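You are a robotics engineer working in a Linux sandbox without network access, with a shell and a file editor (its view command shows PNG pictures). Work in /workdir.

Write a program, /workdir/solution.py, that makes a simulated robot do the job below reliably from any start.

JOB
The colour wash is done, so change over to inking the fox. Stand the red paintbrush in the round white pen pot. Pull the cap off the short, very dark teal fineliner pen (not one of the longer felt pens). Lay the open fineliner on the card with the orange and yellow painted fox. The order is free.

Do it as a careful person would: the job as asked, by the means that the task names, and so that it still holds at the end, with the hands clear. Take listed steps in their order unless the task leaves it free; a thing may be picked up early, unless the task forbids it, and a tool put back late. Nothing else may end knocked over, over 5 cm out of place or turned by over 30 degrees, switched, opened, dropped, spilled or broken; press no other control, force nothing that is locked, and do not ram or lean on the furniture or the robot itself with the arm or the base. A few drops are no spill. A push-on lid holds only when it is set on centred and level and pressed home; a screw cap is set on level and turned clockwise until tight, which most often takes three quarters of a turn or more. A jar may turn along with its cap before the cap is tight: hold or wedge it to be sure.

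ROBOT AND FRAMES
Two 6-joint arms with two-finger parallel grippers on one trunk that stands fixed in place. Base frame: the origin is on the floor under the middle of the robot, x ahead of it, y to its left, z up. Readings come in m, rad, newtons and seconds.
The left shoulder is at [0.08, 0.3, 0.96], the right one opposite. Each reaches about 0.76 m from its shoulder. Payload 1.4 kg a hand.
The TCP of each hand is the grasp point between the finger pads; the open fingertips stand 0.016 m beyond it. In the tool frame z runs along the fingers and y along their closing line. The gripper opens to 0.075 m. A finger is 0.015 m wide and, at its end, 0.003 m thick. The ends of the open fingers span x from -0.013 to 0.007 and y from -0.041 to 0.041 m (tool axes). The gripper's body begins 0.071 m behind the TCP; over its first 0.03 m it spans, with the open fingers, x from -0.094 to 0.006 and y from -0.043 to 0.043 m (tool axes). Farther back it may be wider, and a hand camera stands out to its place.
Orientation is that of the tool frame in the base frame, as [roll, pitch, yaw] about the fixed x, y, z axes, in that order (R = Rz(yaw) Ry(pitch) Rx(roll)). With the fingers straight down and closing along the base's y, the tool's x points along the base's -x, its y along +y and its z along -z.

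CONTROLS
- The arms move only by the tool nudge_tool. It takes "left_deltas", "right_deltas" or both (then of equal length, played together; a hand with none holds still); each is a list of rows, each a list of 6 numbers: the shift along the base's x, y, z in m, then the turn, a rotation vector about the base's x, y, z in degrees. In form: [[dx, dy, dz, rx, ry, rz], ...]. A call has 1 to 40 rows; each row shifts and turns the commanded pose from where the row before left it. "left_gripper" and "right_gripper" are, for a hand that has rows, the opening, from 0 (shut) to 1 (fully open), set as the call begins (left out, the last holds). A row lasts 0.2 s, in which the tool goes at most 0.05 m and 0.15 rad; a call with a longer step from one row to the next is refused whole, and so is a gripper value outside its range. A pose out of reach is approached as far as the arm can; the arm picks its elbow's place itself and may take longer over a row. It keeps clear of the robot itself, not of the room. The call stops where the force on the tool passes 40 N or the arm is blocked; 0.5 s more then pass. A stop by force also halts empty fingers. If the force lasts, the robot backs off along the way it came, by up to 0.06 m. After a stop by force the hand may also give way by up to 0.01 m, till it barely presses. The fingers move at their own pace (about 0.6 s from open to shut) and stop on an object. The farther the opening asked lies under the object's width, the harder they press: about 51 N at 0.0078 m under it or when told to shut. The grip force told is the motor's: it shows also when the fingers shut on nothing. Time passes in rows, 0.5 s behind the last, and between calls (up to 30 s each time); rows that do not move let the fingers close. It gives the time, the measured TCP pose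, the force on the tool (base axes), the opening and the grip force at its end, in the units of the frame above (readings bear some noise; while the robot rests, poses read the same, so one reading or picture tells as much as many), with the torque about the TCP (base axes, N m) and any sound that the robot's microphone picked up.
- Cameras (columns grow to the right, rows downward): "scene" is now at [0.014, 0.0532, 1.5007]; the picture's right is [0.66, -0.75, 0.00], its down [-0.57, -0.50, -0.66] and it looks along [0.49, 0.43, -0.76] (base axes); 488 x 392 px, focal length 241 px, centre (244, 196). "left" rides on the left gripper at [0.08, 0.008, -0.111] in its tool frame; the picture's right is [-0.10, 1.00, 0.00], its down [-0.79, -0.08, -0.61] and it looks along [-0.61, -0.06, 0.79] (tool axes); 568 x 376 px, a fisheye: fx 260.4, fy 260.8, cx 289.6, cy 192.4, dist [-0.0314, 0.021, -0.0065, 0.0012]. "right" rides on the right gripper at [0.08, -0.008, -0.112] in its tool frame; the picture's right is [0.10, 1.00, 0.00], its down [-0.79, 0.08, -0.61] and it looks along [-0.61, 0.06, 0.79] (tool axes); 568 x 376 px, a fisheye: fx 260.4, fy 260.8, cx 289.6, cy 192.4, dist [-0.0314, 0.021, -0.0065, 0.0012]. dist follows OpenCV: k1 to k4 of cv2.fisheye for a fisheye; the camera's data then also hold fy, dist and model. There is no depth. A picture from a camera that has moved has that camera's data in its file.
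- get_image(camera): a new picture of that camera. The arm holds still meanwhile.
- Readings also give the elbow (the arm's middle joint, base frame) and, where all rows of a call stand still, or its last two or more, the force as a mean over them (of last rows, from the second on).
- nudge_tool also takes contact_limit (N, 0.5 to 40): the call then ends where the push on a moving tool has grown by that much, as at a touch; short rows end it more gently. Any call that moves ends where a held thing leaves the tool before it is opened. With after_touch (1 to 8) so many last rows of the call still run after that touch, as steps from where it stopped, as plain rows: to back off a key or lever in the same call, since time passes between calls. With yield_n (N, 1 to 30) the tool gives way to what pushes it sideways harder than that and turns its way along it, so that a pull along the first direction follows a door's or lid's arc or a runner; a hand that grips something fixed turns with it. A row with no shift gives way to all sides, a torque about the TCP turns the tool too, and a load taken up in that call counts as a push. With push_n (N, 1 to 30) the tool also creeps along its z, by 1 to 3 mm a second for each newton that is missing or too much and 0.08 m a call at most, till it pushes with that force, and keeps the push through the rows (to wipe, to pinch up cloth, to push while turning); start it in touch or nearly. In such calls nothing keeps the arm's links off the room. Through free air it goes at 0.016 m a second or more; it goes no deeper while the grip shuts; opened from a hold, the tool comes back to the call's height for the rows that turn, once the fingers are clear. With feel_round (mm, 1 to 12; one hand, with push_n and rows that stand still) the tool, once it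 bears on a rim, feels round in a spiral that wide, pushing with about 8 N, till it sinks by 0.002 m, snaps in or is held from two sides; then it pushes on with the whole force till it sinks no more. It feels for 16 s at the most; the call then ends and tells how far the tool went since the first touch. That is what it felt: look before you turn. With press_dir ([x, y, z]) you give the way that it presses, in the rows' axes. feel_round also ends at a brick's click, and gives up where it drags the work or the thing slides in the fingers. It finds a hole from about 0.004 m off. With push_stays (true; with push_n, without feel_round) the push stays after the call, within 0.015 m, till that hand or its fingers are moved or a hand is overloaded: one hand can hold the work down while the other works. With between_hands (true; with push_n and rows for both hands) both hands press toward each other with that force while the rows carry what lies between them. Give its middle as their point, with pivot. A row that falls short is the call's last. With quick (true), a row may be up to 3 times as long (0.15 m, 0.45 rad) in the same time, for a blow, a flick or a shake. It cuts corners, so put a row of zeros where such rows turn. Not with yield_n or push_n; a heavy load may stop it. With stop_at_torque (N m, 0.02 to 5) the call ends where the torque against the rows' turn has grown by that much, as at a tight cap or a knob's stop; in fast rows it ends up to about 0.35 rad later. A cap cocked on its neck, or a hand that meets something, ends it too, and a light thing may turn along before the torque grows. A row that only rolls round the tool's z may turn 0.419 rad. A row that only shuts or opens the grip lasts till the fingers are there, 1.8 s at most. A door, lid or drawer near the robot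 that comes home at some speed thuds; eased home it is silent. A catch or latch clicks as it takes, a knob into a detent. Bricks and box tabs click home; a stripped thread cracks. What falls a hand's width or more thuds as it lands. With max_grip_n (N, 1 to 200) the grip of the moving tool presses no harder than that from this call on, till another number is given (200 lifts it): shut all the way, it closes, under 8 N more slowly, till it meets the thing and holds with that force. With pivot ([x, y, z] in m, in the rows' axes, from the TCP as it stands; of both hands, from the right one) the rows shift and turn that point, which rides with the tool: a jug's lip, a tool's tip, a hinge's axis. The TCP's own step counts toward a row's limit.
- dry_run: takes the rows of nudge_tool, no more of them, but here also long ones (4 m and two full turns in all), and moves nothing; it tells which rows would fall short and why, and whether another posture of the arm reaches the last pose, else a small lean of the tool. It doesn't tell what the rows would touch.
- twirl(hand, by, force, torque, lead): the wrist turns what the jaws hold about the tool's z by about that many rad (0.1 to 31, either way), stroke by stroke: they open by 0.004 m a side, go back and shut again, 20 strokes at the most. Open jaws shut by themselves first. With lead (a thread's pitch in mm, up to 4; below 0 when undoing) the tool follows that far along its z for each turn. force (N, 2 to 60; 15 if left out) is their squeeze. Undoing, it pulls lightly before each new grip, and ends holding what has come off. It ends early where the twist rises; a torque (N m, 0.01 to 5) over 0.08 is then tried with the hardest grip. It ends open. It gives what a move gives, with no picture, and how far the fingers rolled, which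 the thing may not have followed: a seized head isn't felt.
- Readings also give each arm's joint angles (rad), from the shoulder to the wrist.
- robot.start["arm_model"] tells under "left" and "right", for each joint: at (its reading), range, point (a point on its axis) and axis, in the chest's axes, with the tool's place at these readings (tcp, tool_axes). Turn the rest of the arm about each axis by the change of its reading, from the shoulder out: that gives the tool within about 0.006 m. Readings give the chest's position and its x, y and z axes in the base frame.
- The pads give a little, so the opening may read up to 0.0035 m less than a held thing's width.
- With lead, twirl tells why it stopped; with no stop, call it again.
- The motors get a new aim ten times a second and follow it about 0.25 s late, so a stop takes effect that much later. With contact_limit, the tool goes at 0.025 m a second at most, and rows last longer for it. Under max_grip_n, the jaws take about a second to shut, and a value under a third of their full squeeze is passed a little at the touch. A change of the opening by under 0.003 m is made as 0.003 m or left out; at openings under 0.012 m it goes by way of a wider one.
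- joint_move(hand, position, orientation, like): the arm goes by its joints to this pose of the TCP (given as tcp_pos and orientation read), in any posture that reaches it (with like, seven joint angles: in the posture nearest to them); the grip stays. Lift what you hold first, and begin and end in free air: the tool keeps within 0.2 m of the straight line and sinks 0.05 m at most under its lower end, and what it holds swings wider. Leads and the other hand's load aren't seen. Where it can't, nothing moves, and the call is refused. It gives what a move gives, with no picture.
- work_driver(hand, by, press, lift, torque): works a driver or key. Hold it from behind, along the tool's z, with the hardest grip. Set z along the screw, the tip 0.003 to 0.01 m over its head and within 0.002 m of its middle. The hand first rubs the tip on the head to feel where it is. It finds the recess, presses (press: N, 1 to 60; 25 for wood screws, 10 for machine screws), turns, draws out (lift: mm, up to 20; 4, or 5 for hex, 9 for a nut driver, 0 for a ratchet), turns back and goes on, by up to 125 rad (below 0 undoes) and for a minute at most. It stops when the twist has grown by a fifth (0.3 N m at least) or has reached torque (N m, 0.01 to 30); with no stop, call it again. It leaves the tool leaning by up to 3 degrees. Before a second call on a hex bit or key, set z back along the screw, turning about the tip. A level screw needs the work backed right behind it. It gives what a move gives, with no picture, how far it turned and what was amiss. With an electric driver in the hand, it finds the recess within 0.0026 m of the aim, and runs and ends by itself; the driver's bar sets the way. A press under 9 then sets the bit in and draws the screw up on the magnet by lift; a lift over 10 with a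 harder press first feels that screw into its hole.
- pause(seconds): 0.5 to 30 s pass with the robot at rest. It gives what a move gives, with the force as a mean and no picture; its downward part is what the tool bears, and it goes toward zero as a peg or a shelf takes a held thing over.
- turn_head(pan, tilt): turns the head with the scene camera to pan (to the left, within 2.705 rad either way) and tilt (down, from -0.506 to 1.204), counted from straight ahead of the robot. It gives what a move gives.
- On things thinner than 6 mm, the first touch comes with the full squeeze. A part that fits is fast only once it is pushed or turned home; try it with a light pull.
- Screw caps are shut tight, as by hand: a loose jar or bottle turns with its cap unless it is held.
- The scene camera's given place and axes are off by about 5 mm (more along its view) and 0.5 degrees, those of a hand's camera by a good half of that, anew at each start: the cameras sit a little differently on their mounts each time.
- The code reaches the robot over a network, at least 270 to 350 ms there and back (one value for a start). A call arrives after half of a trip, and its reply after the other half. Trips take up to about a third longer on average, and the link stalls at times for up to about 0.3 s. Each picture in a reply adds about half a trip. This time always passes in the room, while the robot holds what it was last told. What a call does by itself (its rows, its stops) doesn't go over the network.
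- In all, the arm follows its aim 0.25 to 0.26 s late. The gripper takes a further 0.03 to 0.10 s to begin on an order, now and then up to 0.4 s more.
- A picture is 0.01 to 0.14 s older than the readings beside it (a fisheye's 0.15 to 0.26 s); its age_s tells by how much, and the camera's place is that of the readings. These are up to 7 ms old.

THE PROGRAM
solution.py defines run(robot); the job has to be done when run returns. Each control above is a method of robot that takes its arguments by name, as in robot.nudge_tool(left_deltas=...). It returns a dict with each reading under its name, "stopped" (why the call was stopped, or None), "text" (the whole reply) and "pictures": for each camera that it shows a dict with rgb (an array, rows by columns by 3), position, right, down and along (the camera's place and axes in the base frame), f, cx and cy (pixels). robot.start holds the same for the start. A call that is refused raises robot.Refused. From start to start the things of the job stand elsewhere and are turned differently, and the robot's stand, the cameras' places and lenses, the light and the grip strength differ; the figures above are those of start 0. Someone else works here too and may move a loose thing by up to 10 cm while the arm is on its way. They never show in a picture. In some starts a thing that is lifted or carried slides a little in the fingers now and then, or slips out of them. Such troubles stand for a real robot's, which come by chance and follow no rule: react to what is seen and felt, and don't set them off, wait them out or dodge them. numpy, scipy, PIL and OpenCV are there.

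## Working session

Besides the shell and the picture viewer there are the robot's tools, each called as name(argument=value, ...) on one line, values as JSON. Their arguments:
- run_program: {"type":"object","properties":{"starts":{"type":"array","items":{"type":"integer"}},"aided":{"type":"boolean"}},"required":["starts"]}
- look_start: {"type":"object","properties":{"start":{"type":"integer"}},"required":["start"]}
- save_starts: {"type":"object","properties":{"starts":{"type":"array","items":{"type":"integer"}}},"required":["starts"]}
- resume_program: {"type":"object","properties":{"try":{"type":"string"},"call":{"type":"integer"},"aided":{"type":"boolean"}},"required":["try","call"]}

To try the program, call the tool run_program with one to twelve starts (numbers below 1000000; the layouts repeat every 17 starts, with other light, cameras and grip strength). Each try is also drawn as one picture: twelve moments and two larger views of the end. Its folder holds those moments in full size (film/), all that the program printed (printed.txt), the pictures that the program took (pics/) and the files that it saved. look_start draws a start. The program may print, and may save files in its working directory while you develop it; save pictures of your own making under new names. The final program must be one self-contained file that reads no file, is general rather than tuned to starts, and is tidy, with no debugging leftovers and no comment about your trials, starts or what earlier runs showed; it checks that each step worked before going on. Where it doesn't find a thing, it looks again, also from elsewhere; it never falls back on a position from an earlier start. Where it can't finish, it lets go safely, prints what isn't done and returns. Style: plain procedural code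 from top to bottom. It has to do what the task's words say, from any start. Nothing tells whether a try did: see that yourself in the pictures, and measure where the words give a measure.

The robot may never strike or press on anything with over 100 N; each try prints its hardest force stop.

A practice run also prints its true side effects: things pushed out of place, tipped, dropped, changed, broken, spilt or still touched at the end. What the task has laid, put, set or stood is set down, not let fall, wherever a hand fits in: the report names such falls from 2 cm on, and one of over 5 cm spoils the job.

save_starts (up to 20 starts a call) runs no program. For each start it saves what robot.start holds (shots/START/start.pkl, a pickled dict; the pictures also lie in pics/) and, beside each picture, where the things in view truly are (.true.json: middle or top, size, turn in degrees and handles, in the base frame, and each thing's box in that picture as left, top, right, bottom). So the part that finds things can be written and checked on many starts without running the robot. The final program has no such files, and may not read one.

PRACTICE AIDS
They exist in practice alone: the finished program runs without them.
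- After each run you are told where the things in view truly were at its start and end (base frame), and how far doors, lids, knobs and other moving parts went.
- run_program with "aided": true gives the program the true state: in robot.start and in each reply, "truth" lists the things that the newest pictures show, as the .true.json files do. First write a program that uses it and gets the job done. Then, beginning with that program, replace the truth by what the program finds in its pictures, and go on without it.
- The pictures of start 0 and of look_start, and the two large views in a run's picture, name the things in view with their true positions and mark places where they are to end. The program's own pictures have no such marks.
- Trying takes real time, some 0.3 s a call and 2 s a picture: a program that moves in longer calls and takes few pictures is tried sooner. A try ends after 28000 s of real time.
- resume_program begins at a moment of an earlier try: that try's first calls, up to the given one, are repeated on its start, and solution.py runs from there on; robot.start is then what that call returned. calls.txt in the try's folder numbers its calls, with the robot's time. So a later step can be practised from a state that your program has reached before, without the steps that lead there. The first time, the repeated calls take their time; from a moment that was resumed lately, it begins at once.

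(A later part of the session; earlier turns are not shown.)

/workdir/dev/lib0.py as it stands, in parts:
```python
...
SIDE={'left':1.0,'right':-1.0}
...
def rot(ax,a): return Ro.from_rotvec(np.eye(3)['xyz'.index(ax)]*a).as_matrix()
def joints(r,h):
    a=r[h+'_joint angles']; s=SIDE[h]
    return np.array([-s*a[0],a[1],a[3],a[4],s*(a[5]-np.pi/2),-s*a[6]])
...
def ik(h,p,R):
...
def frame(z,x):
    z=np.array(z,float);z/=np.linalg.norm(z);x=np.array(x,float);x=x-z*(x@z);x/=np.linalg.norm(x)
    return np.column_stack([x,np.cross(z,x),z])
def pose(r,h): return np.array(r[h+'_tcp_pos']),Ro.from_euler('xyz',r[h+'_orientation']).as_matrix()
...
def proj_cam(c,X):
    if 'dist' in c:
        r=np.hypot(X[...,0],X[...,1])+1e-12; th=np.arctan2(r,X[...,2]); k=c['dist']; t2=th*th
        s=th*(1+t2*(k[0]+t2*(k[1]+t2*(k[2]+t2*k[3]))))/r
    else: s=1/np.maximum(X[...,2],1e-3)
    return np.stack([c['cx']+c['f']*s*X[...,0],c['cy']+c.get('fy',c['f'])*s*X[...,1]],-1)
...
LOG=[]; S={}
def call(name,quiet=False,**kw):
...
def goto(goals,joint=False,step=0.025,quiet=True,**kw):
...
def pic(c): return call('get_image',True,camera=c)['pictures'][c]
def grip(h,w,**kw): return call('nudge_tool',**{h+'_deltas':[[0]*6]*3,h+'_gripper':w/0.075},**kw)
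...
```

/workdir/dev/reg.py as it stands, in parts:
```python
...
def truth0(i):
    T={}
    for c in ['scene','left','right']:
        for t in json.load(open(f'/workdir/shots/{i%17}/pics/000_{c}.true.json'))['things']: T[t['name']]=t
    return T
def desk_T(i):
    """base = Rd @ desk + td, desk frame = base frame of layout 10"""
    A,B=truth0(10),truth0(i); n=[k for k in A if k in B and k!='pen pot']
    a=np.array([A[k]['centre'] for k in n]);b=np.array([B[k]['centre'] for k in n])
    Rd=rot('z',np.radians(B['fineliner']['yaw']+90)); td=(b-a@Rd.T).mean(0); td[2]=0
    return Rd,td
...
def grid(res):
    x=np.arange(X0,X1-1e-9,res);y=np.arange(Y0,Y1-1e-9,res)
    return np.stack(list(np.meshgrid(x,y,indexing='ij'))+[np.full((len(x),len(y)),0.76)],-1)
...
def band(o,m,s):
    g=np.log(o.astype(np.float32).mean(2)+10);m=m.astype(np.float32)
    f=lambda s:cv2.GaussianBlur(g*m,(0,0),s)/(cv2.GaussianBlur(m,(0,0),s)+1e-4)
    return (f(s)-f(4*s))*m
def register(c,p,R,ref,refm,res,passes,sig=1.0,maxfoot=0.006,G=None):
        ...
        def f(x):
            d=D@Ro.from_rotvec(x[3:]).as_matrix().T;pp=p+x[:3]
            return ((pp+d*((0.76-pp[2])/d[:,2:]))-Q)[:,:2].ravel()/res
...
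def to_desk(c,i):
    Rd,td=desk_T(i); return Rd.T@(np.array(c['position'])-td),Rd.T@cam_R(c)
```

```bash
cd /workdir/dev; cat > aid.py <<'E'
from reg import *
from scipy.ndimage import map_coordinates
import builtins
_f=open('dbg.txt','w') if 'runs' in os.getcwd() else None
if _f: sys.stdout=_f
FP=np.array([5.4,2.7,15.2,5.8,7.3,-12.1,5.9,23.9,-52,-6,-0.2,15,-45.8,2,-30]).reshape(-1,3)/1000
MOUNT0={'left':(np.array([0.08,0.0078,-0.1118]),Ro.from_rotvec([-0.4964,-0.5477,1.6019]).as_matrix()),'right':(np.array([0.08,-0.0078,-0.1118]),Ro.from_rotvec([-0.5337,-0.4844,1.4158]).as_matrix())}
def fedges(w):
    K=FP;P=[];T=[]
    for s in (-1,1):
        for a,b,ts in ((K[4],K[3],np.linspace(0,0.9,12)),(K[0]*[1,0,1],K[0],[0.35,0.45,0.55,0.65]),(K[0],K[1],np.linspace(0.1,0.85,10)),(K[1],K[2],np.linspace(0.15,0.9,12))):
            for t in ts: P.append((a+(b-a)*t+[0,w/2,0])*[1,s,1]);T.append((b-a)*[1,s,1]*s)
    return np.array(P),np.array(T)
def calib(c,h,w):
    p,R=MOUNT0[h];g=cv2.GaussianBlur(c['rgb'].astype(np.float32).mean(2),(0,0),0.7);P,T=fedges(w)
    a=proj_cam(c,(P-p)@R);t=proj_cam(c,(P+0.01*T-p)@R)-a;t/=np.linalg.norm(t,axis=1,keepdims=True);n=np.c_[t[:,1],-t[:,0]]
    for span,k,gap in((0.009,19,2),(0.0015,11,1.2),(0.0003,7,1.2)):
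        s=np.linspace(-span,span,k);O=p+np.stack(np.meshgrid(s,s,s*1.6),-1).reshape(-1,3)@R.T
        uv=proj_cam(c,(P-O[:,None])@R);f=lambda u:map_coordinates(g,[u[...,1],u[...,0]],order=1)
        A,B=f(uv+gap*n),f(uv-gap*n);p=O[((A-B)/(A+B+60)).mean(1).argmax()]
    return p,R
_o,_m=pickle.load(open('/workdir/dev/map2.pkl','rb'));_ref=band(_o,_m,1.0);_G=grid(0.002)
def setup(robot):
    sc=robot.start['pictures']['scene'];S['mount']={h:calib(robot.start['pictures'][h],h,0.075) for h in SIDE}
    T={t['name']:t for t in robot.start['truth']}
    S['lay']=min(range(17),key=lambda i:sum(np.linalg.norm(np.array(truth0(i)[n]['centre'])-T[n]['centre']) for n in('pen pot','fineliner')))
    S['corr']={h:(np.zeros(3),np.eye(3)) for h in SIDE}
    print('layout',S['lay'],{h:(S['mount'][h][0]-MOUNT0[h][0])*1000 for h in SIDE})
def est(h):
    p,R=pose(S['r'],h);a,B=S['corr'][h];return p+R@a,R@B
def true_pose(h):
    c=pic(h);mp,mR=S['mount'][h];tp,tR=est(h);Rd,td=desk_T(S['lay'])
    p,R,n,e=register(c,Rd.T@(tp+tR@mp-td),Rd.T@tR@mR,_ref,_m,0.002,[(16,16),(14,5),(12,3)],G=_G)
    R=Rd@R@mR.T;p=Rd@p+td-R@mp;rp,rR=pose(S['r'],h)
    if n>20 and e<0.6: S['corr'][h]=(rR.T@(p-rp),rR.T@R)
    print('   true',len(LOG),h,n,round(e,2),p,'err',np.round((p-rp)*1000,1),np.round(np.degrees(Ro.from_matrix(R@rR.T).as_rotvec()),1))
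    return est(h)
def tgo(goals,**kw):
    g={}
    for h,(p,R) in goals.items():
        a,B=S['corr'][h];g[h]=(np.array(p)-R@B.T@a,R@B.T)
    return goto(g,**kw)
def truth(*names):
    T={t['name']:t for t in LOG[-1][2]['truth']}
    for n in names: print('   TRUTH',n,{k:T[n][k] for k in('centre','yaw','tilt','foot_top_z')} if n in T else None)
    return {n:np.array(t['centre']) for n,t in T.items()}
D=frame([0,0,-1],[-1,0,0])
def o(yaw=0,pitch=0,roll=0): return rot('z',np.radians(yaw))@rot('x',np.radians(roll))@rot('y',-np.radians(pitch))@D
def nud(h,d,n=1,still=0,**kw): return call('nudge_tool',**{h+'_deltas':[[v/n for v in d]+[0,0,0]]*n+[[0]*6]*still},**kw)
E
cat > e3.py <<'E'
import sys; sys.path.insert(0,'/workdir/dev')
from aid import *
import lib0
def main(robot):
    setup(robot);call('turn_head',True,pan=0,tilt=1.1);pic('scene');T=truth('fineliner','fineliner cap')
    G=np.array([0,0,0.011]);L,Rr='left','right'
    g=T['fineliner']+[0.015,0,0]
    tgo({L:(g-D@G+[0,0,0.12],D)},left_gripper=0.35);true_pose(L)
    tgo({L:(g-D@G+[0,0,0.03],D)});true_pose(L)
    tgo({L:(g-D@G+[0,0,-0.002],D)},step=0.008,quiet=False);true_pose(L)
    grip(L,0);nud(L,[0,0,0.04],4);true_pose(L);truth('fineliner','fineliner cap')
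    nud(L,[0,0,0.12],6)
    A=o(0,0,-45);B=o(0,20,45);g=np.array([0.42,0.03,0.93])
    tgo({L:(g-A@G,A),Rr:(g+[-0.064,0,0]-B@[0,0,0.06],B)},right_gripper=0.5)
    true_pose(Rr);true_pose(L);pic('scene');T=truth('fineliner','fineliner cap')
    c=T['fineliner cap'];ax=c-T['fineliner'];ax/=np.linalg.norm(ax);print(ax)
    G2=np.array([-0.001,0,0.005])
    tgo({Rr:(c+0.002*ax-B@(G2+[0,0,0.02]),B)});true_pose(Rr)
    tgo({Rr:(c+0.002*ax-B@G2,B)},step=0.008);true_pose(Rr);true_pose(L)
    grip(Rr,0);true_pose(Rr);true_pose(L);truth('fineliner','fineliner cap')
    S['tag']='pull'
    for i in range(14):
        r=call('nudge_tool',left_deltas=[list(-ax*0.005)+[0,0,0]]*2+[[0]*6]*2,right_deltas=[list(ax*0.005)+[0,0,0]]*2+[[0]*6]*2)
        print(joints(r,L),joints(r,Rr),r['left_torque'],r['right_torque'])
        true_pose(Rr);true_pose(L);T=truth('fineliner','fineliner cap')
        if 'fineliner cap' not in T or np.linalg.norm(T['fineliner cap']-T['fineliner'])>0.09: break
    S['tag']=None
    pic('scene')
    g=np.array([0.33,-0.26,0.765]);B=o(0,20,0)
    tgo({Rr:(g-B@G2+[0,0,0.14],B)});tgo({Rr:(g-B@G2+[0,0,0.03],B)});true_pose(Rr);truth('fineliner cap')
    tgo({Rr:(g-B@G2+[0,0,0.003],B)},step=0.006,quiet=False);true_pose(Rr);truth('fineliner cap');grip(Rr,0.02);nud(Rr,[0,0,0.05],4);true_pose(Rr);truth('fineliner cap')
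    nud(Rr,[0,0,0.08],4)
    g=np.array([0.65,0.02,0.765]);A=o(-114,0,30)
    tgo({L:(g-A@G+[0,0,0.06]-np.array([0.04,0,0]),A)},joint=True);true_pose(L);truth('fineliner')
    tgo({L:(g-A@G+[0,0,0.02],A)});true_pose(L);truth('fineliner')
    tgo({L:(g-A@G+[0,0,0.001],A)},step=0.006,quiet=False);true_pose(L);truth('fineliner')
    grip(L,0.015);true_pose(L);truth('fineliner');grip(L,0.025);true_pose(L);truth('fineliner')
    nud(L,list(-A[:,2]*0.04),5);true_pose(L);truth('fineliner');call('pause',seconds=5);pic(L);truth('fineliner')
lib0.main=main
E
cp e3.py ../solution.py; python3 -c "
from aid import *
G=np.array([0,0,0.011]);g=np.array([0.65,0.02,0.765]);A=o(-114,0,30);print(A,ik('left',g-A@G,A),ik('left',g-A@G+[-.04,0,.06],A))
A=o(0,0,-45);B=o(0,20,45);g=np.array([0.42,0.03,0.93]);print(ik('left',g,A),ik('right',g-[0.064,0,0],B))"
```

```text
[[ 0.4067  0.7912  0.4568]
 [ 0.9135 -0.3522 -0.2034]
 [ 0.      0.5    -0.866 ]] (array([-0.5245,  1.3876,  0.5241,  0.7087,  0.0527,  1.4792]), np.float64(0.03389744560575164)) (array([-0.5621,  1.0495,  0.9557,  0.6173,  0.0714,  1.4466]), np.float64(0.4655361097061993))
(array([-0.3607,  0.5736,  1.4954,  0.7333, -0.7229, -0.4901]), np.float64(0.8027297253787937)) (array([0.6401, 0.2015, 2.0849, 0.0648, 0.3349, 0.9267]), np.float64(0.9691104469096272))
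```

run_program(starts=[10], aided=true)

```text
start 10: the program ran to its end; ended at 82 s after 60 calls; force stops 0; side effects: none; picture: runs/004_start10/film.png
truly, at the start (base frame, m): red paintbrush middle [0.308, -0.17, 0.764], turned -90.0 degrees; pen pot middle [0.41, -0.039, 0.809], turned -16.0 degrees; fineliner middle [0.404, 0.12, 0.765], turned -90.0 degrees; painted fox card middle [0.68, 0.02, 0.76], turned -92.0 degrees; pencil middle [0.49, 0.33, 0.764], turned -87.0 degrees; fineliner cap middle [0.355, 0.121, 0.765], turned -90.0 degrees; blank card middle [0.585, -0.3, 0.76], turned -93.0 degrees; pencil sketch card middle [0.59, 0.378, 0.76], turned -86.0 degrees; clear ruler middle [0.612, 0.205, 0.761], turned -60.0 degrees; scarlet pen cap middle [0.646, 0.287, 0.764], turned -157.0 degrees; dark red pen cap middle [0.635, 0.212, 0.764], turned -146.0 degrees; salmon pen cap middle [0.677, 0.243, 0.764], turned -145.0 degrees; scarlet felt pen middle [0.673, 0.223, 0.764], turned -157.0 degrees; orange paint pan middle [0.715, -0.292, 0.766], turned -90.0 degrees; yellow paint pan middle [0.715, -0.33, 0.766], turned -50.0 degrees; dark red felt pen middle [0.673, 0.154, 0.764], turned -146.0 degrees
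truly, at the end (base frame, m): red paintbrush middle [0.308, -0.17, 0.764], turned -90.0 degrees; pen pot middle [0.41, -0.039, 0.809], turned -16.0 degrees; fineliner middle [0.655, 0.033, 0.765], turned 156.0 degrees; painted fox card middle [0.674, 0.024, 0.76], turned -92.0 degrees; dark red felt pen middle [0.673, 0.154, 0.764], turned -146.0 degrees; fineliner cap middle [0.336, -0.258, 0.766], turned 180.0 degrees; orange felt pen middle [0.732, 0.124, 0.764], turned 28.0 degrees; orange pen cap middle [0.765, 0.062, 0.764], turned 28.0 degrees; clear ruler middle [0.612, 0.205, 0.761], turned -60.0 degrees; salmon felt pen middle [0.716, 0.185, 0.764], turned -145.0 degrees; dark red pen cap middle [0.635, 0.212, 0.764], turned -146.0 degrees; scarlet felt pen middle [0.673, 0.223, 0.764], turned -157.0 degrees; eraser middle [0.811, 0.056, 0.765], turned -52.0 degrees; water glass middle [0.79, -0.089, 0.817], turned -90.0 degrees; scarlet pen cap middle [0.646, 0.287, 0.764], turned -157.0 degrees; slate felt pen middle [0.833, 0.199, 0.766], turned 128.0 degrees
truly, parts that move: spray button slides from 0 (shut) to 5 (open) mm: -0 at the start, -0 to -0 on the way, -0 at the end
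```

```bash
cd /workdir; cat runs/004_start10/dbg.txt | grep -v "^##.*None$" | sed -e "s/'centre': //; s/'foot_top_z'//; s/  */ /g" | cut -c1-170
```

```text
layout 10 {'left': array([-0.1784, 2.3941, -0.563 ]), 'right': array([ 1.5394, 2.7642, -4.0803])}
 TRUTH fineliner {[0.404, 0.12, 0.765], 'yaw': -90.0, 'tilt': 90, : [0.76, 0.77]}
 TRUTH fineliner cap {[0.355, 0.121, 0.765], 'yaw': -90.0, 'tilt': 90, : [0.76, 0.77]}
 goto 3 left [0.419 0.12 0.896] err mm [-1.7 1. 1.9] deg [-0.2 -0.6 -0. ]
 true 4 left 406 0.29 [0.4207 0.1238 0.896 ] err [ 3.4 2.8 -1.9] [ 0.3 -0.5 -1.6]
 goto 5 left [0.4157 0.1171 0.8079] err mm [2.6 0.2 3.6] deg [-0.1 -0.3 -0. ]
 true 6 left 201 0.27 [0.4216 0.1202 0.8101] err [ 3.3 2.9 -1.4] [ 0.5 -0.5 -1.6]
 left [0.4182, 0.1166, 0.7767] [-3.136, -0.009, -3.112] [-6.9, 3.1, 2.1] None 0.0263 0.0
 goto 7 left [0.4157 0.1171 0.7754] err mm [ 2.5 -0.5 1.3] deg [0.1 0. 0.1]
 true 8 left 141 0.26 [0.4222 0.1195 0.7751] err [ 4. 2.9 -1.6] [ 0.4 -0.5 -1.6]
 left [0.4184, 0.1166, 0.7768] [-3.135, -0.009, -3.112] [-3.4, 2.1, 2.1] [-3.82, 1.78, 2.09] 0.0085 50.8
 left [0.413, 0.1191, 0.8031] [3.135, -0.036, -3.112] [1.2, 0.7, -2.2] None 0.0085 51.0
 true 11 left 187 0.26 [0.4168 0.1216 0.8004] err [ 3.8 2.5 -2.7] [ 0.3 -0.5 -1.6]
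 TRUTH fineliner {[0.398, 0.12, 0.791], 'yaw': -90.0, 'tilt': 88, : [0.784, 0.797]}
 TRUTH fineliner cap {[0.349, 0.121, 0.792], 'yaw': -90.0, 'tilt': 88, : [0.787, 0.797]}
 left [0.4148, 0.1185, 0.9217] [3.133, -0.038, -3.114] [0.2, 1.2, -2.4] None 0.0085 51.0
 goto 13 left [0.4161 0.0379 0.9414] err mm [ 0.7 -2.5 1.9] deg [0.4 0. 0.4]
 goto 13 right [ 0.3355 -0.0099 0.9699] err mm [ 2.7 -2.5 -0.7] deg [-0.3 0.4 0.2]
 true 14 right 384 0.24 [ 0.3421 -0.0171 0.9588] err [ 3.9 -4.7 -10.4] [-2. 1.4 0.5]
 true 15 left 220 0.25 [0.4189 0.0357 0.9391] err [ 2.1 0.3 -4.2] [ 0.7 -1.4 -1.3]
 TRUTH fineliner {[0.4, 0.027, 0.932], 'yaw': -90.0, 'tilt': 90, : [0.926, 0.939]}
 TRUTH fineliner cap {[0.351, 0.028, 0.932], 'yaw': -90.0, 'tilt': 90, : [0.924, 0.939]}
[-0.9998 0.0204 0. ]
 goto 17 right [0.3354 0.0159 0.9588] err mm [-0.7 0.5 6.2] deg [ 0.7 -0.9 -0.1]
 true 18 right 351 0.21 [0.3395 0.0111 0.9535] err [ 4.8 -5.3 -11.5] [-2.4 1.1 0.4]
 goto 19 right [0.3418 0.0303 0.9466] err mm [-2.7 -2.7 -6.1] deg [-0.4 0.4 0. ]
 true 20 right 332 0.24 [0.3436 0.022 0.9289] err [ 4.5 -5.6 -11.6] [-2.5 1.1 0.4]
 true 21 left 177 0.26 [0.4187 0.0357 0.9389] err [ 1.9 0.1 -4.4] [ 0.7 -1.5 -1.3]
 right [0.3405, 0.0307, 0.9439] [2.278, 0.251, 2.871] [-2.4, -1.9, 0.0] [-2.69, -2.57, -0.34] 0.0089 51.3
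 true 23 right 367 0.22 [0.345 0.0253 0.9324] err [ 4.5 -5.4 -11.5] [-2.4 1. 0.5]
 true 24 left 155 0.26 [0.4194 0.0353 0.9391] err [ 1.8 0.1 -4.3] [ 0.7 -1.6 -1.3]
 TRUTH fineliner {[0.401, 0.026, 0.932], 'yaw': -90.0, 'tilt': 91, : [0.924, 0.94]}
 TRUTH fineliner cap {[0.351, 0.026, 0.93], 'yaw': -90.0, 'tilt': 91, : [0.923, 0.938]}
 left [0.4197, 0.0361, 0.9467] [-2.358, -0.03, -3.126] [-7.4, 1.2, -2.0] [-9.76, 1.15, -1.91] 0.0085 50.7
 right [0.3406, 0.0325, 0.9481] [2.262, 0.269, 2.859] [6.0, 1.8, 0.1] [6.25, 1.48, 1.66] 0.0089 50.7
[-0.346 0.562 1.449 0.819 -0.7308 -0.494 ] [ 0.672 0.108 2.166 -0.002 0.3128 0.972 ] [0.07, -0.15, -0.01] [-0.01, 0.09, 0.18]
 true 26 right 368 0.22 [0.3465 0.0268 0.9359] err [ 5.9 -5.7 -12.2] [-2.5 1. 0.3]
 true 27 left 163 0.26 [0.4211 0.0361 0.9426] err [ 1.4 0. -4.1] [ 0.7 -1.6 -1.3]
 TRUTH fineliner {[0.402, 0.027, 0.936], 'yaw': -90.0, 'tilt': 91, : [0.928, 0.944]}
 TRUTH fineliner cap {[0.353, 0.028, 0.934], 'yaw': -92.0, 'tilt': 92, : [0.926, 0.942]}
 left [0.4207, 0.0335, 0.9477] [-2.349, -0.057, 3.136] [-9.5, 0.5, -1.8] [-11.91, 1.28, -1.9] 0.0085 51.3
 right [0.34, 0.032, 0.951] [2.252, 0.286, 2.826] [8.3, 2.5, 1.5] [8.89, 2.47, 0.87] 0.0089 50.8
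[-0.346 0.6 1.388 0.874 -0.7538 -0.476 ] [ 0.684 0.082 2.192 -0.026 0.2738 0.995 ] [0.07, -0.32, -0.08] [-0.08, 0.27, 0.23]
 true 29 right 374 0.22 [0.3464 0.0258 0.9383] err [ 6.4 -6.2 -12.7] [-2.5 1. 0.1]
 true 30 left 160 0.24 [0.4216 0.0333 0.9438] err [ 0.9 -0.2 -3.9] [ 0.6 -1.5 -1.4]
 TRUTH fineliner {[0.402, 0.024, 0.937], 'yaw': -90.0, 'tilt': 89, : [0.93, 0.945]}
 TRUTH fineliner cap {[0.353, 0.026, 0.937], 'yaw': -94.0, 'tilt': 92, : [0.929, 0.945]}
 left [0.4226, 0.0316, 0.9494] [-2.346, -0.087, 3.121] [-11.6, 1.6, -1.4] [-13.06, 0.99, -1.68] 0.0086 51.1
 right [0.3402, 0.0318, 0.9545] [2.237, 0.305, 2.787] [10.2, 1.7, 0.6] [11.01, 2.53, 0.53] 0.0089 51.2
[-0.346 0.644 1.318 0.941 -0.7698 -0.459 ] [ 0.696 0.058 2.218 -0.054 0.2318 1.018 ] [0.01, -0.34, -0.12] [0.07, 0.35, 0.24]
 true 32 right 378 0.24 [0.3473 0.0248 0.9414] err [ 7.1 -7. -13.1] [-2.7 0.9 -0.1]
 true 33 left 159 0.24 [0.4231 0.0312 0.9454] err [ 0.5 -0.4 -4. ] [ 0.6 -1.4 -1.5]
 TRUTH fineliner {[0.403, 0.023, 0.939], 'yaw': -90.0, 'tilt': 88, : [0.931, 0.948]}
 TRUTH fineliner cap {[0.354, 0.025, 0.94], 'yaw': -93.0, 'tilt': 91, : [0.932, 0.947]}
 ['heard: pop']
 left [0.4515, 0.0341, 0.9542] [-2.332, -0.025, -3.129] [-4.0, 1.5, 0.0] [-5.62, 1.37, -0.72] 0.0085 51.1
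 right [0.3054, 0.0347, 0.9407] [2.283, 0.255, 2.859] [2.0, 2.8, -1.0] [2.64, 2.66, -0.82] 0.0089 51.7
[-0.321 0.684 1.232 0.916 -0.7608 -0.466 ] [ 0.75 0.033 2.267 -0.017 0.2478 1.031 ] [-0.07, 0.04, -0.03] [0.06, -0.06, -0.07]
 true 35 right 346 0.2 [0.3105 0.029 0.9278] err [ 5.1 -5.7 -12.9] [-2.7 0.9 0.4]
 true 36 left 246 0.28 [0.4531 0.0347 0.9505] err [ 1.6 0.6 -3.7] [ 0.6 -1.6 -1.3]
 TRUTH fineliner {[0.434, 0.025, 0.943], 'yaw': -91.0, 'tilt': 91, : [0.935, 0.952]}
 TRUTH fineliner cap {[0.317, 0.03, 0.925], 'yaw': -84.0, 'tilt': 86, : [0.917, 0.934]}
 goto 38 right [ 0.3223 -0.2469 0.9146] err mm [-8.1 -1.6 -2.9] deg [0.1 1.4 0.1]
 goto 39 right [ 0.3223 -0.2469 0.8046] err mm [ 7.5 -0.4 7.7] deg [ 0.1 -0.9 0. ]
 true 40 right 249 0.21 [ 0.3318 -0.2474 0.8086] err [ 2. -0.1 -3.7] [-0.6 1.9 0.8]
 TRUTH fineliner cap {[0.337, -0.25, 0.805], 'yaw': -15.0, 'tilt': 85, : [0.798, 0.812]}
 right [0.3252, -0.2575, 0.7792] [3.122, 0.388, 3.124] [-1.3, 0.6, 10.6] None 0.0089 51.6
 goto 41 right [ 0.3253 -0.2597 0.776 ] err mm [-0.1 2.2 3.2] deg [ 0.5 -0.3 0.2]
 true 42 right 166 0.19 [ 0.3276 -0.2569 0.7766] err [ 2.4 0.6 -2.6] [-0.4 2.1 0.8]
 TRUTH fineliner cap {[0.333, -0.259, 0.773], 'yaw': 1.0, 'tilt': 85, : [0.766, 0.78]}
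 right [0.3253, -0.2536, 0.7803] [3.099, 0.386, 3.124] [-1.0, 0.7, 2.6] [-0.76, 0.73, 2.17] 0.0198 0.1
 right [0.317, -0.2596, 0.818] [3.133, 0.367, 3.126] [0.2, -0.2, -2.7] None 0.0199 0.1
 true 45 right 253 0.23 [ 0.3188 -0.2599 0.8144] err [ 1.8 -0.3 -3.6] [-0.4 2.1 0.6]
 TRUTH fineliner cap {[0.336, -0.258, 0.766], 'yaw': 180.0, 'tilt': 90, : [0.76, 0.772]}
 right [0.3164, -0.2606, 0.8969] [3.135, 0.365, 3.122] [-0.2, 0.1, -1.9] None 0.0199 0.2
 goto 47 left [0.6022 0.0252 0.8349] err mm [3.8 3.3 0. ] deg [-1.3 0.1 0.3]
 true 48 left 145 0.25 [0.6093 0.0309 0.833 ] err [ 3.3 2.4 -1.9] [ 1.3 -0.5 -1.2]
 TRUTH fineliner {[0.618, 0.041, 0.823], 'yaw': 158.0, 'tilt': 92, : [0.814, 0.832]}
 goto 49 left [0.6416 0.0199 0.7964] err mm [ 0.4 -6.3 1.4] deg [ 0. -0.7 -0.4]
 true 50 left 82 0.23 [0.6432 0.0137 0.7957] err [ 1.2 0.1 -2.1] [ 1.5 -0.4 -1.5]
 TRUTH fineliner {[0.652, 0.024, 0.786], 'yaw': 155.0, 'tilt': 91, : [0.778, 0.794]}
 left [0.645, 0.0217, 0.7801] [2.615, 0.018, 1.178] [6.1, -4.8, 0.4] None 0.0085 51.4
 goto 51 left [0.6438 0.0221 0.7776] err mm [ 1.2 -0.4 2.5] deg [ 0.5 -0.1 -0. ]
 true 52 left 61 0.22 [0.6462 0.0228 0.7782] err [ 1.2 1.1 -1.9] [ 1.5 -0.3 -1.6]
 TRUTH fineliner {[0.655, 0.032, 0.768], 'yaw': 156.0, 'tilt': 91, : [0.76, 0.775]}
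 left [0.6481, 0.0205, 0.781] [2.595, 0.019, 1.176] [5.6, -3.9, 1.4] [6.41, -4.48, 0.87] 0.0144 0.0
 true 54 left 73 0.25 [0.6496 0.021 0.7796] err [ 1.5 0.5 -1.4] [ 1.5 -0.4 -1.5]
 TRUTH fineliner {[0.659, 0.031, 0.765], 'yaw': 156.0, 'tilt': 90, : [0.76, 0.77]}
 left [0.6513, 0.019, 0.7839] [2.576, 0.019, 1.175] [4.7, -3.8, 0.5] [6.3, -4.64, 0.54] 0.0253 0.1
 true 56 left 67 0.33 [0.6533 0.0192 0.7824] err [ 2. 0.2 -1.5] [ 1.5 -0.3 -1.6]
 TRUTH fineliner {[0.659, 0.031, 0.765], 'yaw': 156.0, 'tilt': 90, : [0.76, 0.77]}
 left [0.6236, 0.0342, 0.798] [2.639, 0.01, 1.175] [5.5, -3.3, -2.6] None 0.0254 0.2
 true 58 left 59 0.24 [0.625 0.0348 0.7949] err [ 1.4 0.6 -3.1] [ 1.4 -0.4 -1.4]
 TRUTH fineliner {[0.655, 0.033, 0.765], 'yaw': 156.0, 'tilt': 90, : [0.76, 0.77]}
 TRUTH fineliner {[0.655, 0.033, 0.765], 'yaw': 156.0, 'tilt': 90, : [0.76, 0.77]}
```

View /workdir/runs/004_start10/film.png

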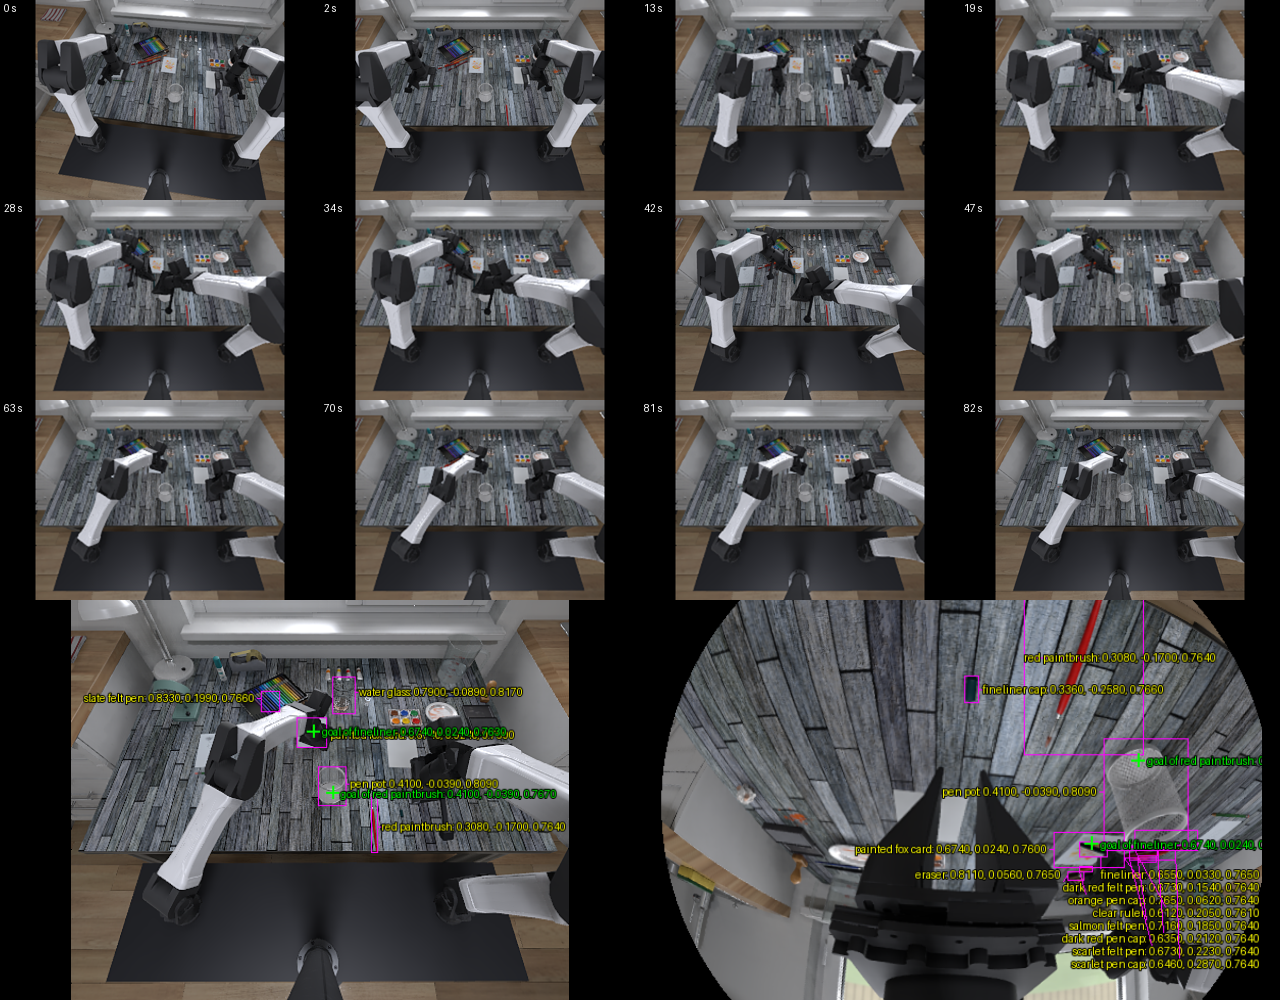

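```bash
cd /workdir/dev; cat > fric.py <<'E'
from reg import *
for run,st in (('003_start10',10),('003_start8',8),('004_start10',10)):
  L=pickle.load(open(f'../runs/{run}/log.pkl','rb'));s=pickle.load(open(f'../shots/{st}/start.pkl','rb'))
  for h in SIDE:
    p,R=pose(s,h);q0=joints(s,h);X=[];Y=[]
    p=np.array([0.4,0.3*SIDE[h],0.89]);R=frame([0,0,-1],[-1,0,0])
    for k,(n,kw,r,rd,t) in enumerate(L):
        if n!='nudge_tool' or h+'_deltas' not in kw: continue
        if r['stopped']: break
        for row in kw[h+'_deltas']:
            qp=ik(h,p,R)[0];p=p+row[:3];R=Ro.from_rotvec(row[3:],degrees=True).as_matrix()@R
        qc=ik(h,p,R)[0];q=joints(r,h)
        if run=='004_start10' and h=='left' or run=='003_start8' and h=='right':print(k,np.round((q-q0)*1000).astype(int),np.round((qc-q)*1000).astype(int),np.round((p-pose(r,h)[0])*1000,1))
        X.append(q-q0);Y.append(qc-q);q0=q
    X=np.array(X);Y=np.array(Y)*1000
    print(run,h,'+',[round(np.median(Y[X[:,j]>0.02,j])) for j in range(6)],'-',[round(np.median(Y[X[:,j]<-0.02,j])) for j in range(6)])
E
python3 fric.py; cd ..; python3 dev/mont.py $(ls runs/004_start10/pics/*.png | grep -v scene | sed -n '4p;6p;7p;8p;9p;12p;13p;20p;21p') -g 0.6 -s 1.1
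```

```text
003_start10 left + [5, 13, -9, 24, -3, 4] - [-4, -12, -37, 18, -19, -12]
003_start10 right + [-2, 3, -17, 31, -3, 13] - [-10, -11, -34, 22, -9, -2]
003_start8 left + [1, 17, -19, 27, 3, -1] - [-2, -9, -43, 17, -8, -13]
1 [-103   -2 -156  174   -2  -94] [-10  -3 -42  33   2   1] [ 2.8 -4.  11.2]
4 [ 327 -183  213  -45    6  326] [ -7  -6 -23  19  -7   9] [ 3.  -2.2  7.6]
7 [ 124  -33   56  -23    1 -904] [ -4  -6 -23  18   0  -6] [ 2.7 -0.5  6.9]
10 [-432  -65   79   -7  -14 1623] [ -7  -2 -23  23   0  14] [ 2.2 -1.7  6.3]
13 [ 383 -349  391 -548 -137 -662] [ -2  -4 -18  15  -1   0] [ 1.5 -0.1  5.4]
16 [-381  452 -369  466  836 -387] [ -4  17 -32  27   7   3] [ 3.6 -0.6  4. ]
19 [  342    70  -153   183 -1180   410] [ -3  12 -30  22  -5   9] [ 3.1 -0.6  3.4]
22 [-120  211 -325 -544  403 -185] [-12  13 -29   9  14   2] [ 5.2 -2.5  2.5]
25 [  174   117   -71  -114   -82 -1410] [  3   7 -16  20  -4   0] [-0.5  0.  -0.3]
28 [-209 -150  373  365  167 1375] [ -9 -17 -10  21  11  10] [ 0.3 -0.8  8.6]
31 [  -5   36   86 -153    2   18] [-10   4 -11  20  12   8] [-1.9 -0.9  1. ]
34 [  10 -219  406 -489  -28   12] [ -3 -21  -6  19   2   7] [ 1.4 -0.7  7.5]
37 [  -7  219 -391  469   19  -12] [ -8   8 -28  36  10   5] [ 1.  -1.1  4. ]
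63 [0 0 0 2 0 0] [ -8   8 -28  34  10   5] [ 1.1 -1.   3.8]
003_start8 right + [-3, 10, -18, 27, 11, 9] - [-9, -6, -29, 19, -3, 1]
2 [-419  215 -389  168   -9 -424] [  2  31 -61  39 -10  -4] [ 4.  -2.6  2.4]
4 [  -2  108  171 -267   -7  -30] [  1  27 -41  28 -12  -6] [ 1.4 -2.8 -1.2]
6 [ -1  66  29 -93  -2  -1] [  0  17 -17  15 -14  -7] [-1.1 -2.3 -2.4]
8 [ 1  0  0  0 -2  0] [ -1  17 -17  15 -12  -7] [-1.3 -2.3 -2.5]
9 [  0 -38 -36 107   0   0] [ -1 -13 -29  24 -12  -7] [ 4.1 -4.8 11.2]
11 [   0  -94 -320  415    0    1] [ -1  -3 -48  32 -12  -8] [ 2.3 -4.2 12.6]
12 [  72 -175  405 -595 -719  -57] [  4 -13  -9   2 -21 -13] [ 1.6 -1.7 10.7]
24 [  3  14 -36  37  -1  12] [  8  13 -36  -6 -23 -16] [ 8.7 -2.6  7.3]
27 [  0  38 -61  55 -23  18] [ 15  16 -40 -30  -2 -25] [17.7 -0.2  6.3]
30 [  0  44 -70  67 -16  17] [ 22  14 -40 -64  12 -33] [25.8  1.5  4.6]
33 [ 25  40 -86 -25   9  -7] [  4  19 -28  -3   1 -18] [ 6.9 -1.2 -0.2]
46 [-225  361 -277 -291  810 1873] [ -7  39 -78  50  10   1] [ 2.4 -4.6 -0.2]
48 [   8  320 -477  141    3   40] [   3  117 -238  142    2   -1] [ 2.   1.6 -1.6]
50 [ 13  21  26 -40   0   2] [   5   91 -179  108   -6   -5] [ 0.8  2.1 -4.1]
52 [  1  -7  18 -31  -2   1] [   4   98 -197  139   -4   -6] [-2.3  3.3 -5. ]
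54 [  0  -7  12 -25   2   2] [   4  105 -209  164   -6   -8] [-5.5  4.8 -7.9]
56 [  -1 -190  299  -43    0    0] [  1  12 -74  56  -4 -11] [ 3.9 -2.3 12.7]
004_start10 left + [4, 27, -41, 24, 10, 0] - [-3, -8, -40, 50, -12, -6]
004_start10 right + [-5, 2, 0, 36, -21, 6] - [-12, -13, -37, 34, -4, 0]
```

View /workdir/tmp/a.png

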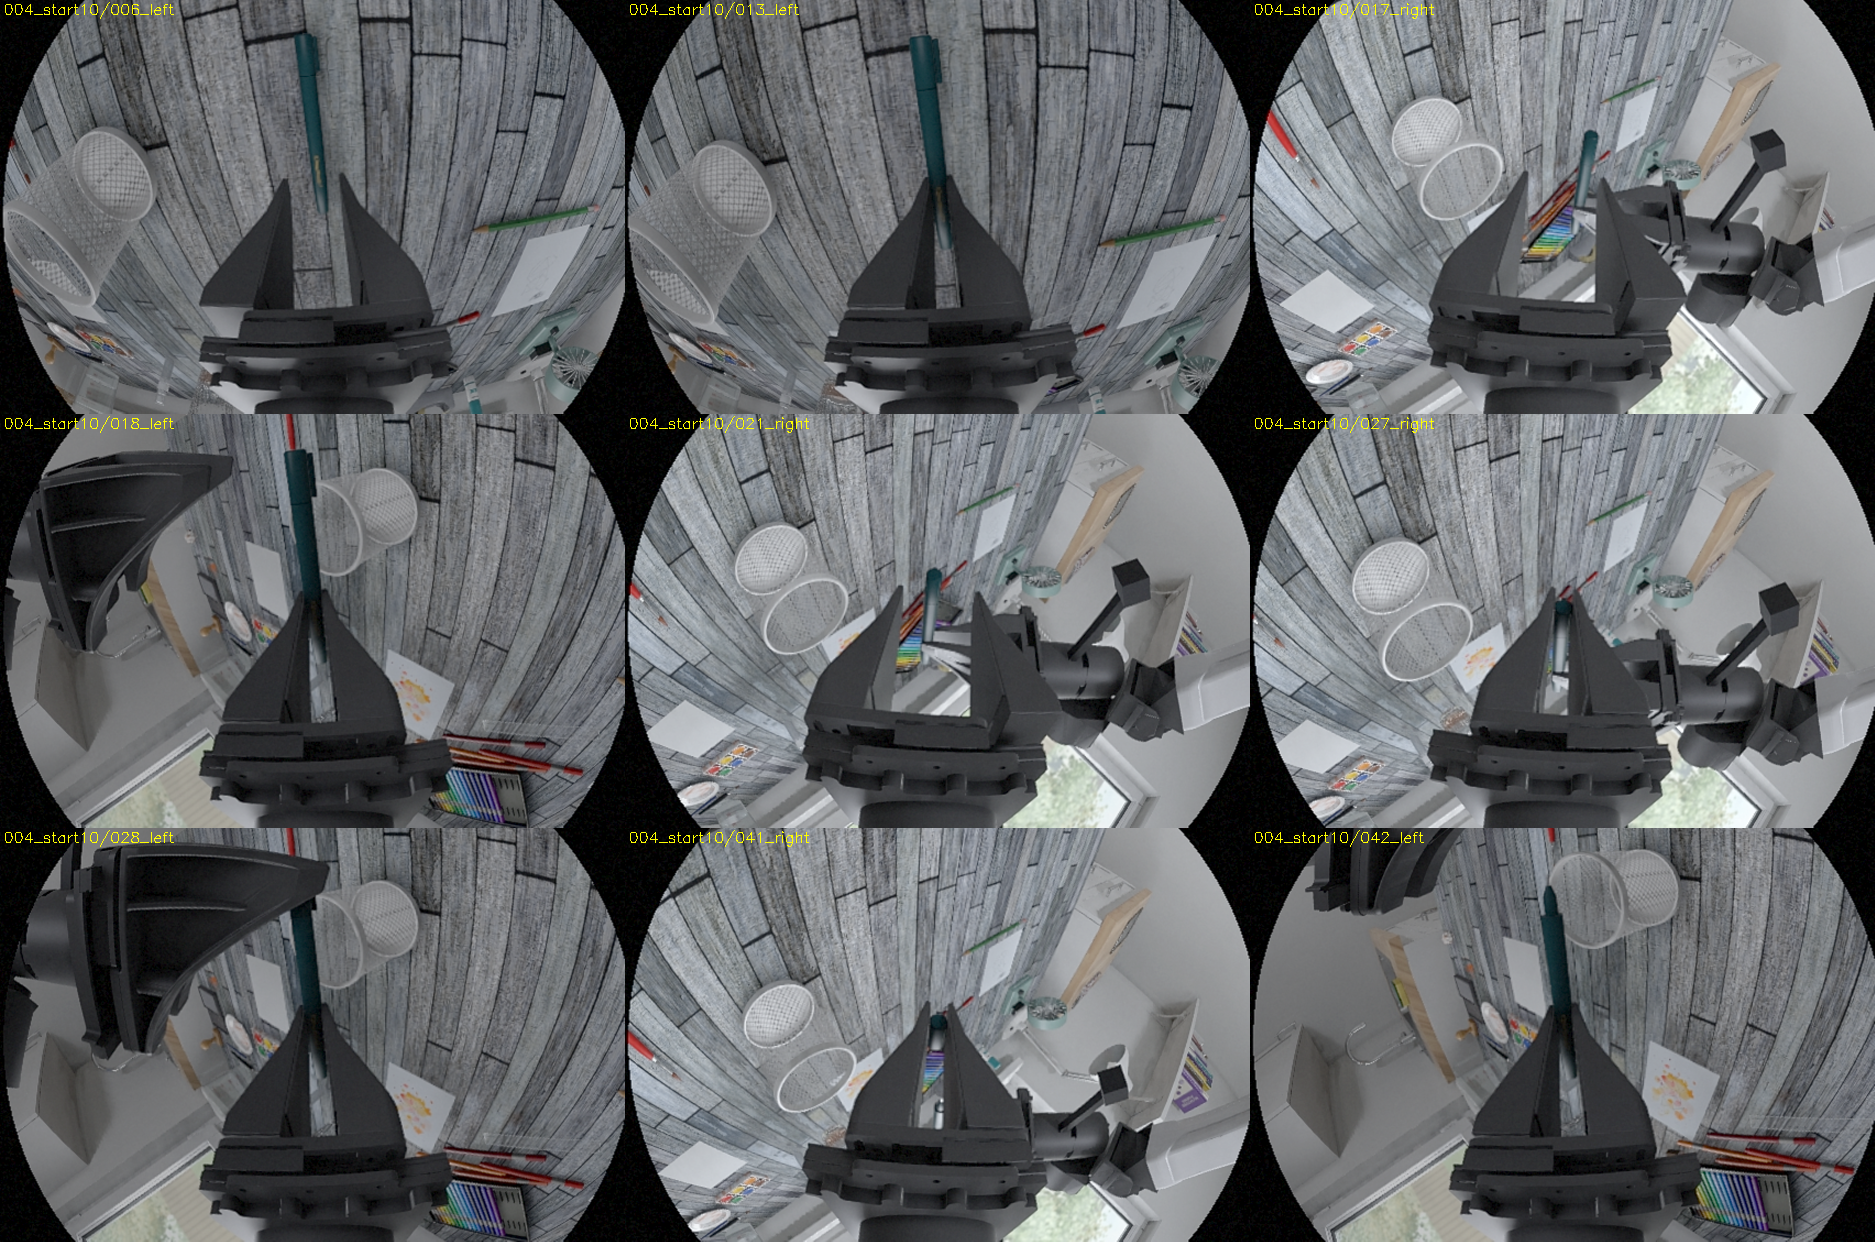

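save_starts(starts=[17,18,19,20,21,22,23,24,25,26,28,29,30,31,32,33,34,35,36,37])

```text
shots/17: start.pkl, pics/000_scene.true.json, pics/000_right.true.json, pics/000_left.true.json
shots/18: start.pkl, pics/000_scene.true.json, pics/000_right.true.json, pics/000_left.true.json
shots/19: start.pkl, pics/000_scene.true.json, pics/000_right.true.json, pics/000_left.true.json
shots/20: start.pkl, pics/000_scene.true.json, pics/000_right.true.json, pics/000_left.true.json
shots/21: start.pkl, pics/000_scene.true.json, pics/000_right.true.json, pics/000_left.true.json
shots/22: start.pkl, pics/000_scene.true.json, pics/000_right.true.json, pics/000_left.true.json
shots/23: start.pkl, pics/000_scene.true.json, pics/000_right.true.json, pics/000_left.true.json
shots/24: start.pkl, pics/000_scene.true.json, pics/000_right.true.json, pics/000_left.true.json
shots/25: start.pkl, pics/000_scene.true.json, pics/000_right.true.json, pics/000_left.true.json
shots/26: start.pkl, pics/000_scene.true.json, pics/000_right.true.json, pics/000_left.true.json
shots/28: start.pkl, pics/000_scene.true.json, pics/000_right.true.json, pics/000_left.true.json
shots/29: start.pkl, pics/000_scene.true.json, pics/000_right.true.json, pics/000_left.true.json
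shots/30: start.pkl, pics/000_scene.true.json, pics/000_right.true.json, pics/000_left.true.json
shots/31: start.pkl, pics/000_scene.true.json, pics/000_right.true.json, pics/000_left.true.json
shots/32: start.pkl, pics/000_scene.true.json, pics/000_right.true.json, pics/000_left.true.json
shots/33: start.pkl, pics/000_scene.true.json, pics/000_right.true.json, pics/000_left.true.json
shots/34: start.pkl, pics/000_scene.true.json, pics/000_right.true.json, pics/000_left.true.json
shots/35: start.pkl, pics/000_scene.true.json, pics/000_right.true.json, pics/000_left.true.json
shots/36: start.pkl, pics/000_scene.true.json, pics/000_right.true.json, pics/000_left.true.json
shots/37: start.pkl, pics/000_scene.true.json, pics/000_right.true.json, pics/000_left.true.json
```

save_starts(starts=[38,39,40,41,42,43,44,45,46,47,48,49,50,51,52,53,54,55,56,27])

```text
shots/38: start.pkl, pics/000_scene.true.json, pics/000_right.true.json, pics/000_left.true.json
shots/39: start.pkl, pics/000_scene.true.json, pics/000_right.true.json, pics/000_left.true.json
shots/40: start.pkl, pics/000_scene.true.json, pics/000_right.true.json, pics/000_left.true.json
shots/41: start.pkl, pics/000_scene.true.json, pics/000_right.true.json, pics/000_left.true.json
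shots/42: start.pkl, pics/000_scene.true.json, pics/000_right.true.json, pics/000_left.true.json
shots/43: start.pkl, pics/000_scene.true.json, pics/000_right.true.json, pics/000_left.true.json
shots/44: start.pkl, pics/000_scene.true.json, pics/000_right.true.json, pics/000_left.true.json
shots/45: start.pkl, pics/000_scene.true.json, pics/000_right.true.json, pics/000_left.true.json
shots/46: start.pkl, pics/000_scene.true.json, pics/000_right.true.json, pics/000_left.true.json
shots/47: start.pkl, pics/000_scene.true.json, pics/000_right.true.json, pics/000_left.true.json
shots/48: start.pkl, pics/000_scene.true.json, pics/000_right.true.json, pics/000_left.true.json
shots/49: start.pkl, pics/000_scene.true.json, pics/000_right.true.json, pics/000_left.true.json
shots/50: start.pkl, pics/000_scene.true.json, pics/000_right.true.json, pics/000_left.true.json
shots/51: start.pkl, pics/000_scene.true.json, pics/000_right.true.json, pics/000_left.true.json
shots/52: start.pkl, pics/000_scene.true.json, pics/000_right.true.json, pics/000_left.true.json
shots/53: start.pkl, pics/000_scene.true.json, pics/000_right.true.json, pics/000_left.true.json
shots/54: start.pkl, pics/000_scene.true.json, pics/000_right.true.json, pics/000_left.true.json
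shots/55: start.pkl, pics/000_scene.true.json, pics/000_right.true.json, pics/000_left.true.json
shots/56: start.pkl, pics/000_scene.true.json, pics/000_right.true.json, pics/000_left.true.json
shots/27: start.pkl, pics/000_scene.true.json, pics/000_right.true.json, pics/000_left.true.json
```

```bash
cd /workdir/dev; cat > col.py <<'E'
from aid import *
ims=[];allT={}
def strip(c,p,R,centre,L=0.075,W=0.012,res=0.00025,z=0.765):
    x,y=np.meshgrid(np.arange(-L,L,res),np.arange(-W,W,res));G=np.stack([x+centre[0],y+centre[1],0*x+z],-1)
    uv=proj_cam(c,(G-p)@R).astype(np.float32);return cv2.remap(c['rgb'],uv[...,0],uv[...,1],cv2.INTER_CUBIC)
rows=[]
for run,st,ks in (('003_start10',10,[5,20]),('003_start27',27,[5]),('003_start8',8,[5]),('004_start10',10,[3,5])):
    L=pickle.load(open(f'../runs/{run}/log.pkl','rb'))
    for k in ks:
        c=L[k][2]['pictures']['left'];p,R,n,e=register(c,*to_desk(c,st),_ref if 0 else band(*pickle.load(open('map2.pkl','rb')),1.0),pickle.load(open('map2.pkl','rb'))[1],0.002,[(16,16),(14,5),(12,3)])
        a=strip(c,p,R,[0.404,0.12]);rows.append(a);print(np.median(a[40:56,150:300].reshape(-1,3),0),np.median(c['rgb'][:150,100:470].reshape(-1,3),0))
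rows2=[]
for run,st,ks in (('003_start10',10,[20,87]),('003_start27',27,[12]),('003_start8',8,[9]),('004_start10',10,[39,44])):
    L=pickle.load(open(f'../runs/{run}/log.pkl','rb'))
    for k in ks:
        c=L[k][2]['pictures']['right'];p,R,n,e=register(c,*to_desk(c,st),band(*pickle.load(open('map2.pkl','rb')),1.0),pickle.load(open('map2.pkl','rb'))[1],0.002,[(16,16),(14,5),(12,3)])
        a=strip(c,p,R,[0.308,-0.17],L=0.1);rows2.append(a);print(np.median(a[42:54,400:500].reshape(-1,3),0))
im=np.hstack([np.vstack(rows),np.vstack(rows2)])
cv2.imwrite('../tmp/a.png',(255*(im[...,::-1]/255.)**0.6).astype(np.uint8))
for i in range(17):
    Rd,td=desk_T(i)
    for n,t in truth0(i).items(): allT[n]=(np.round(Rd.T@(np.array(t['centre'])-td),3),t['size'],t['foot_top_z'])
for n,v in allT.items():
    if v[2][1]>0.775: print(n,*v)
E
python3 col.py
```

```text
[ 9. 29. 33.] [66. 69. 73.]
[ 7. 23. 27.] [60. 63. 67.]
[20. 54. 66.] [ 98. 113. 126.]
[27. 58. 69.] [117. 121. 132.]
[ 5. 23. 28.] [59. 61. 65.]
[ 6. 24. 29.] [59. 61. 65.]Traceback (most recent call last):
  File "/workdir/dev/col.py", line 16, in <module>
    c=L[k][2]['pictures']['right'];p,R,n,e=register(c,*to_desk(c,st),band(*pickle.load(open('map2.pkl','rb')),1.0),pickle.load(open('map2.pkl','rb'))[1],0.002,[(16,16),(14,5),(12,3)])
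      ~~~~~~~~~~~~~~~~~~~^^^^^^^^^
KeyError: 'right'
```

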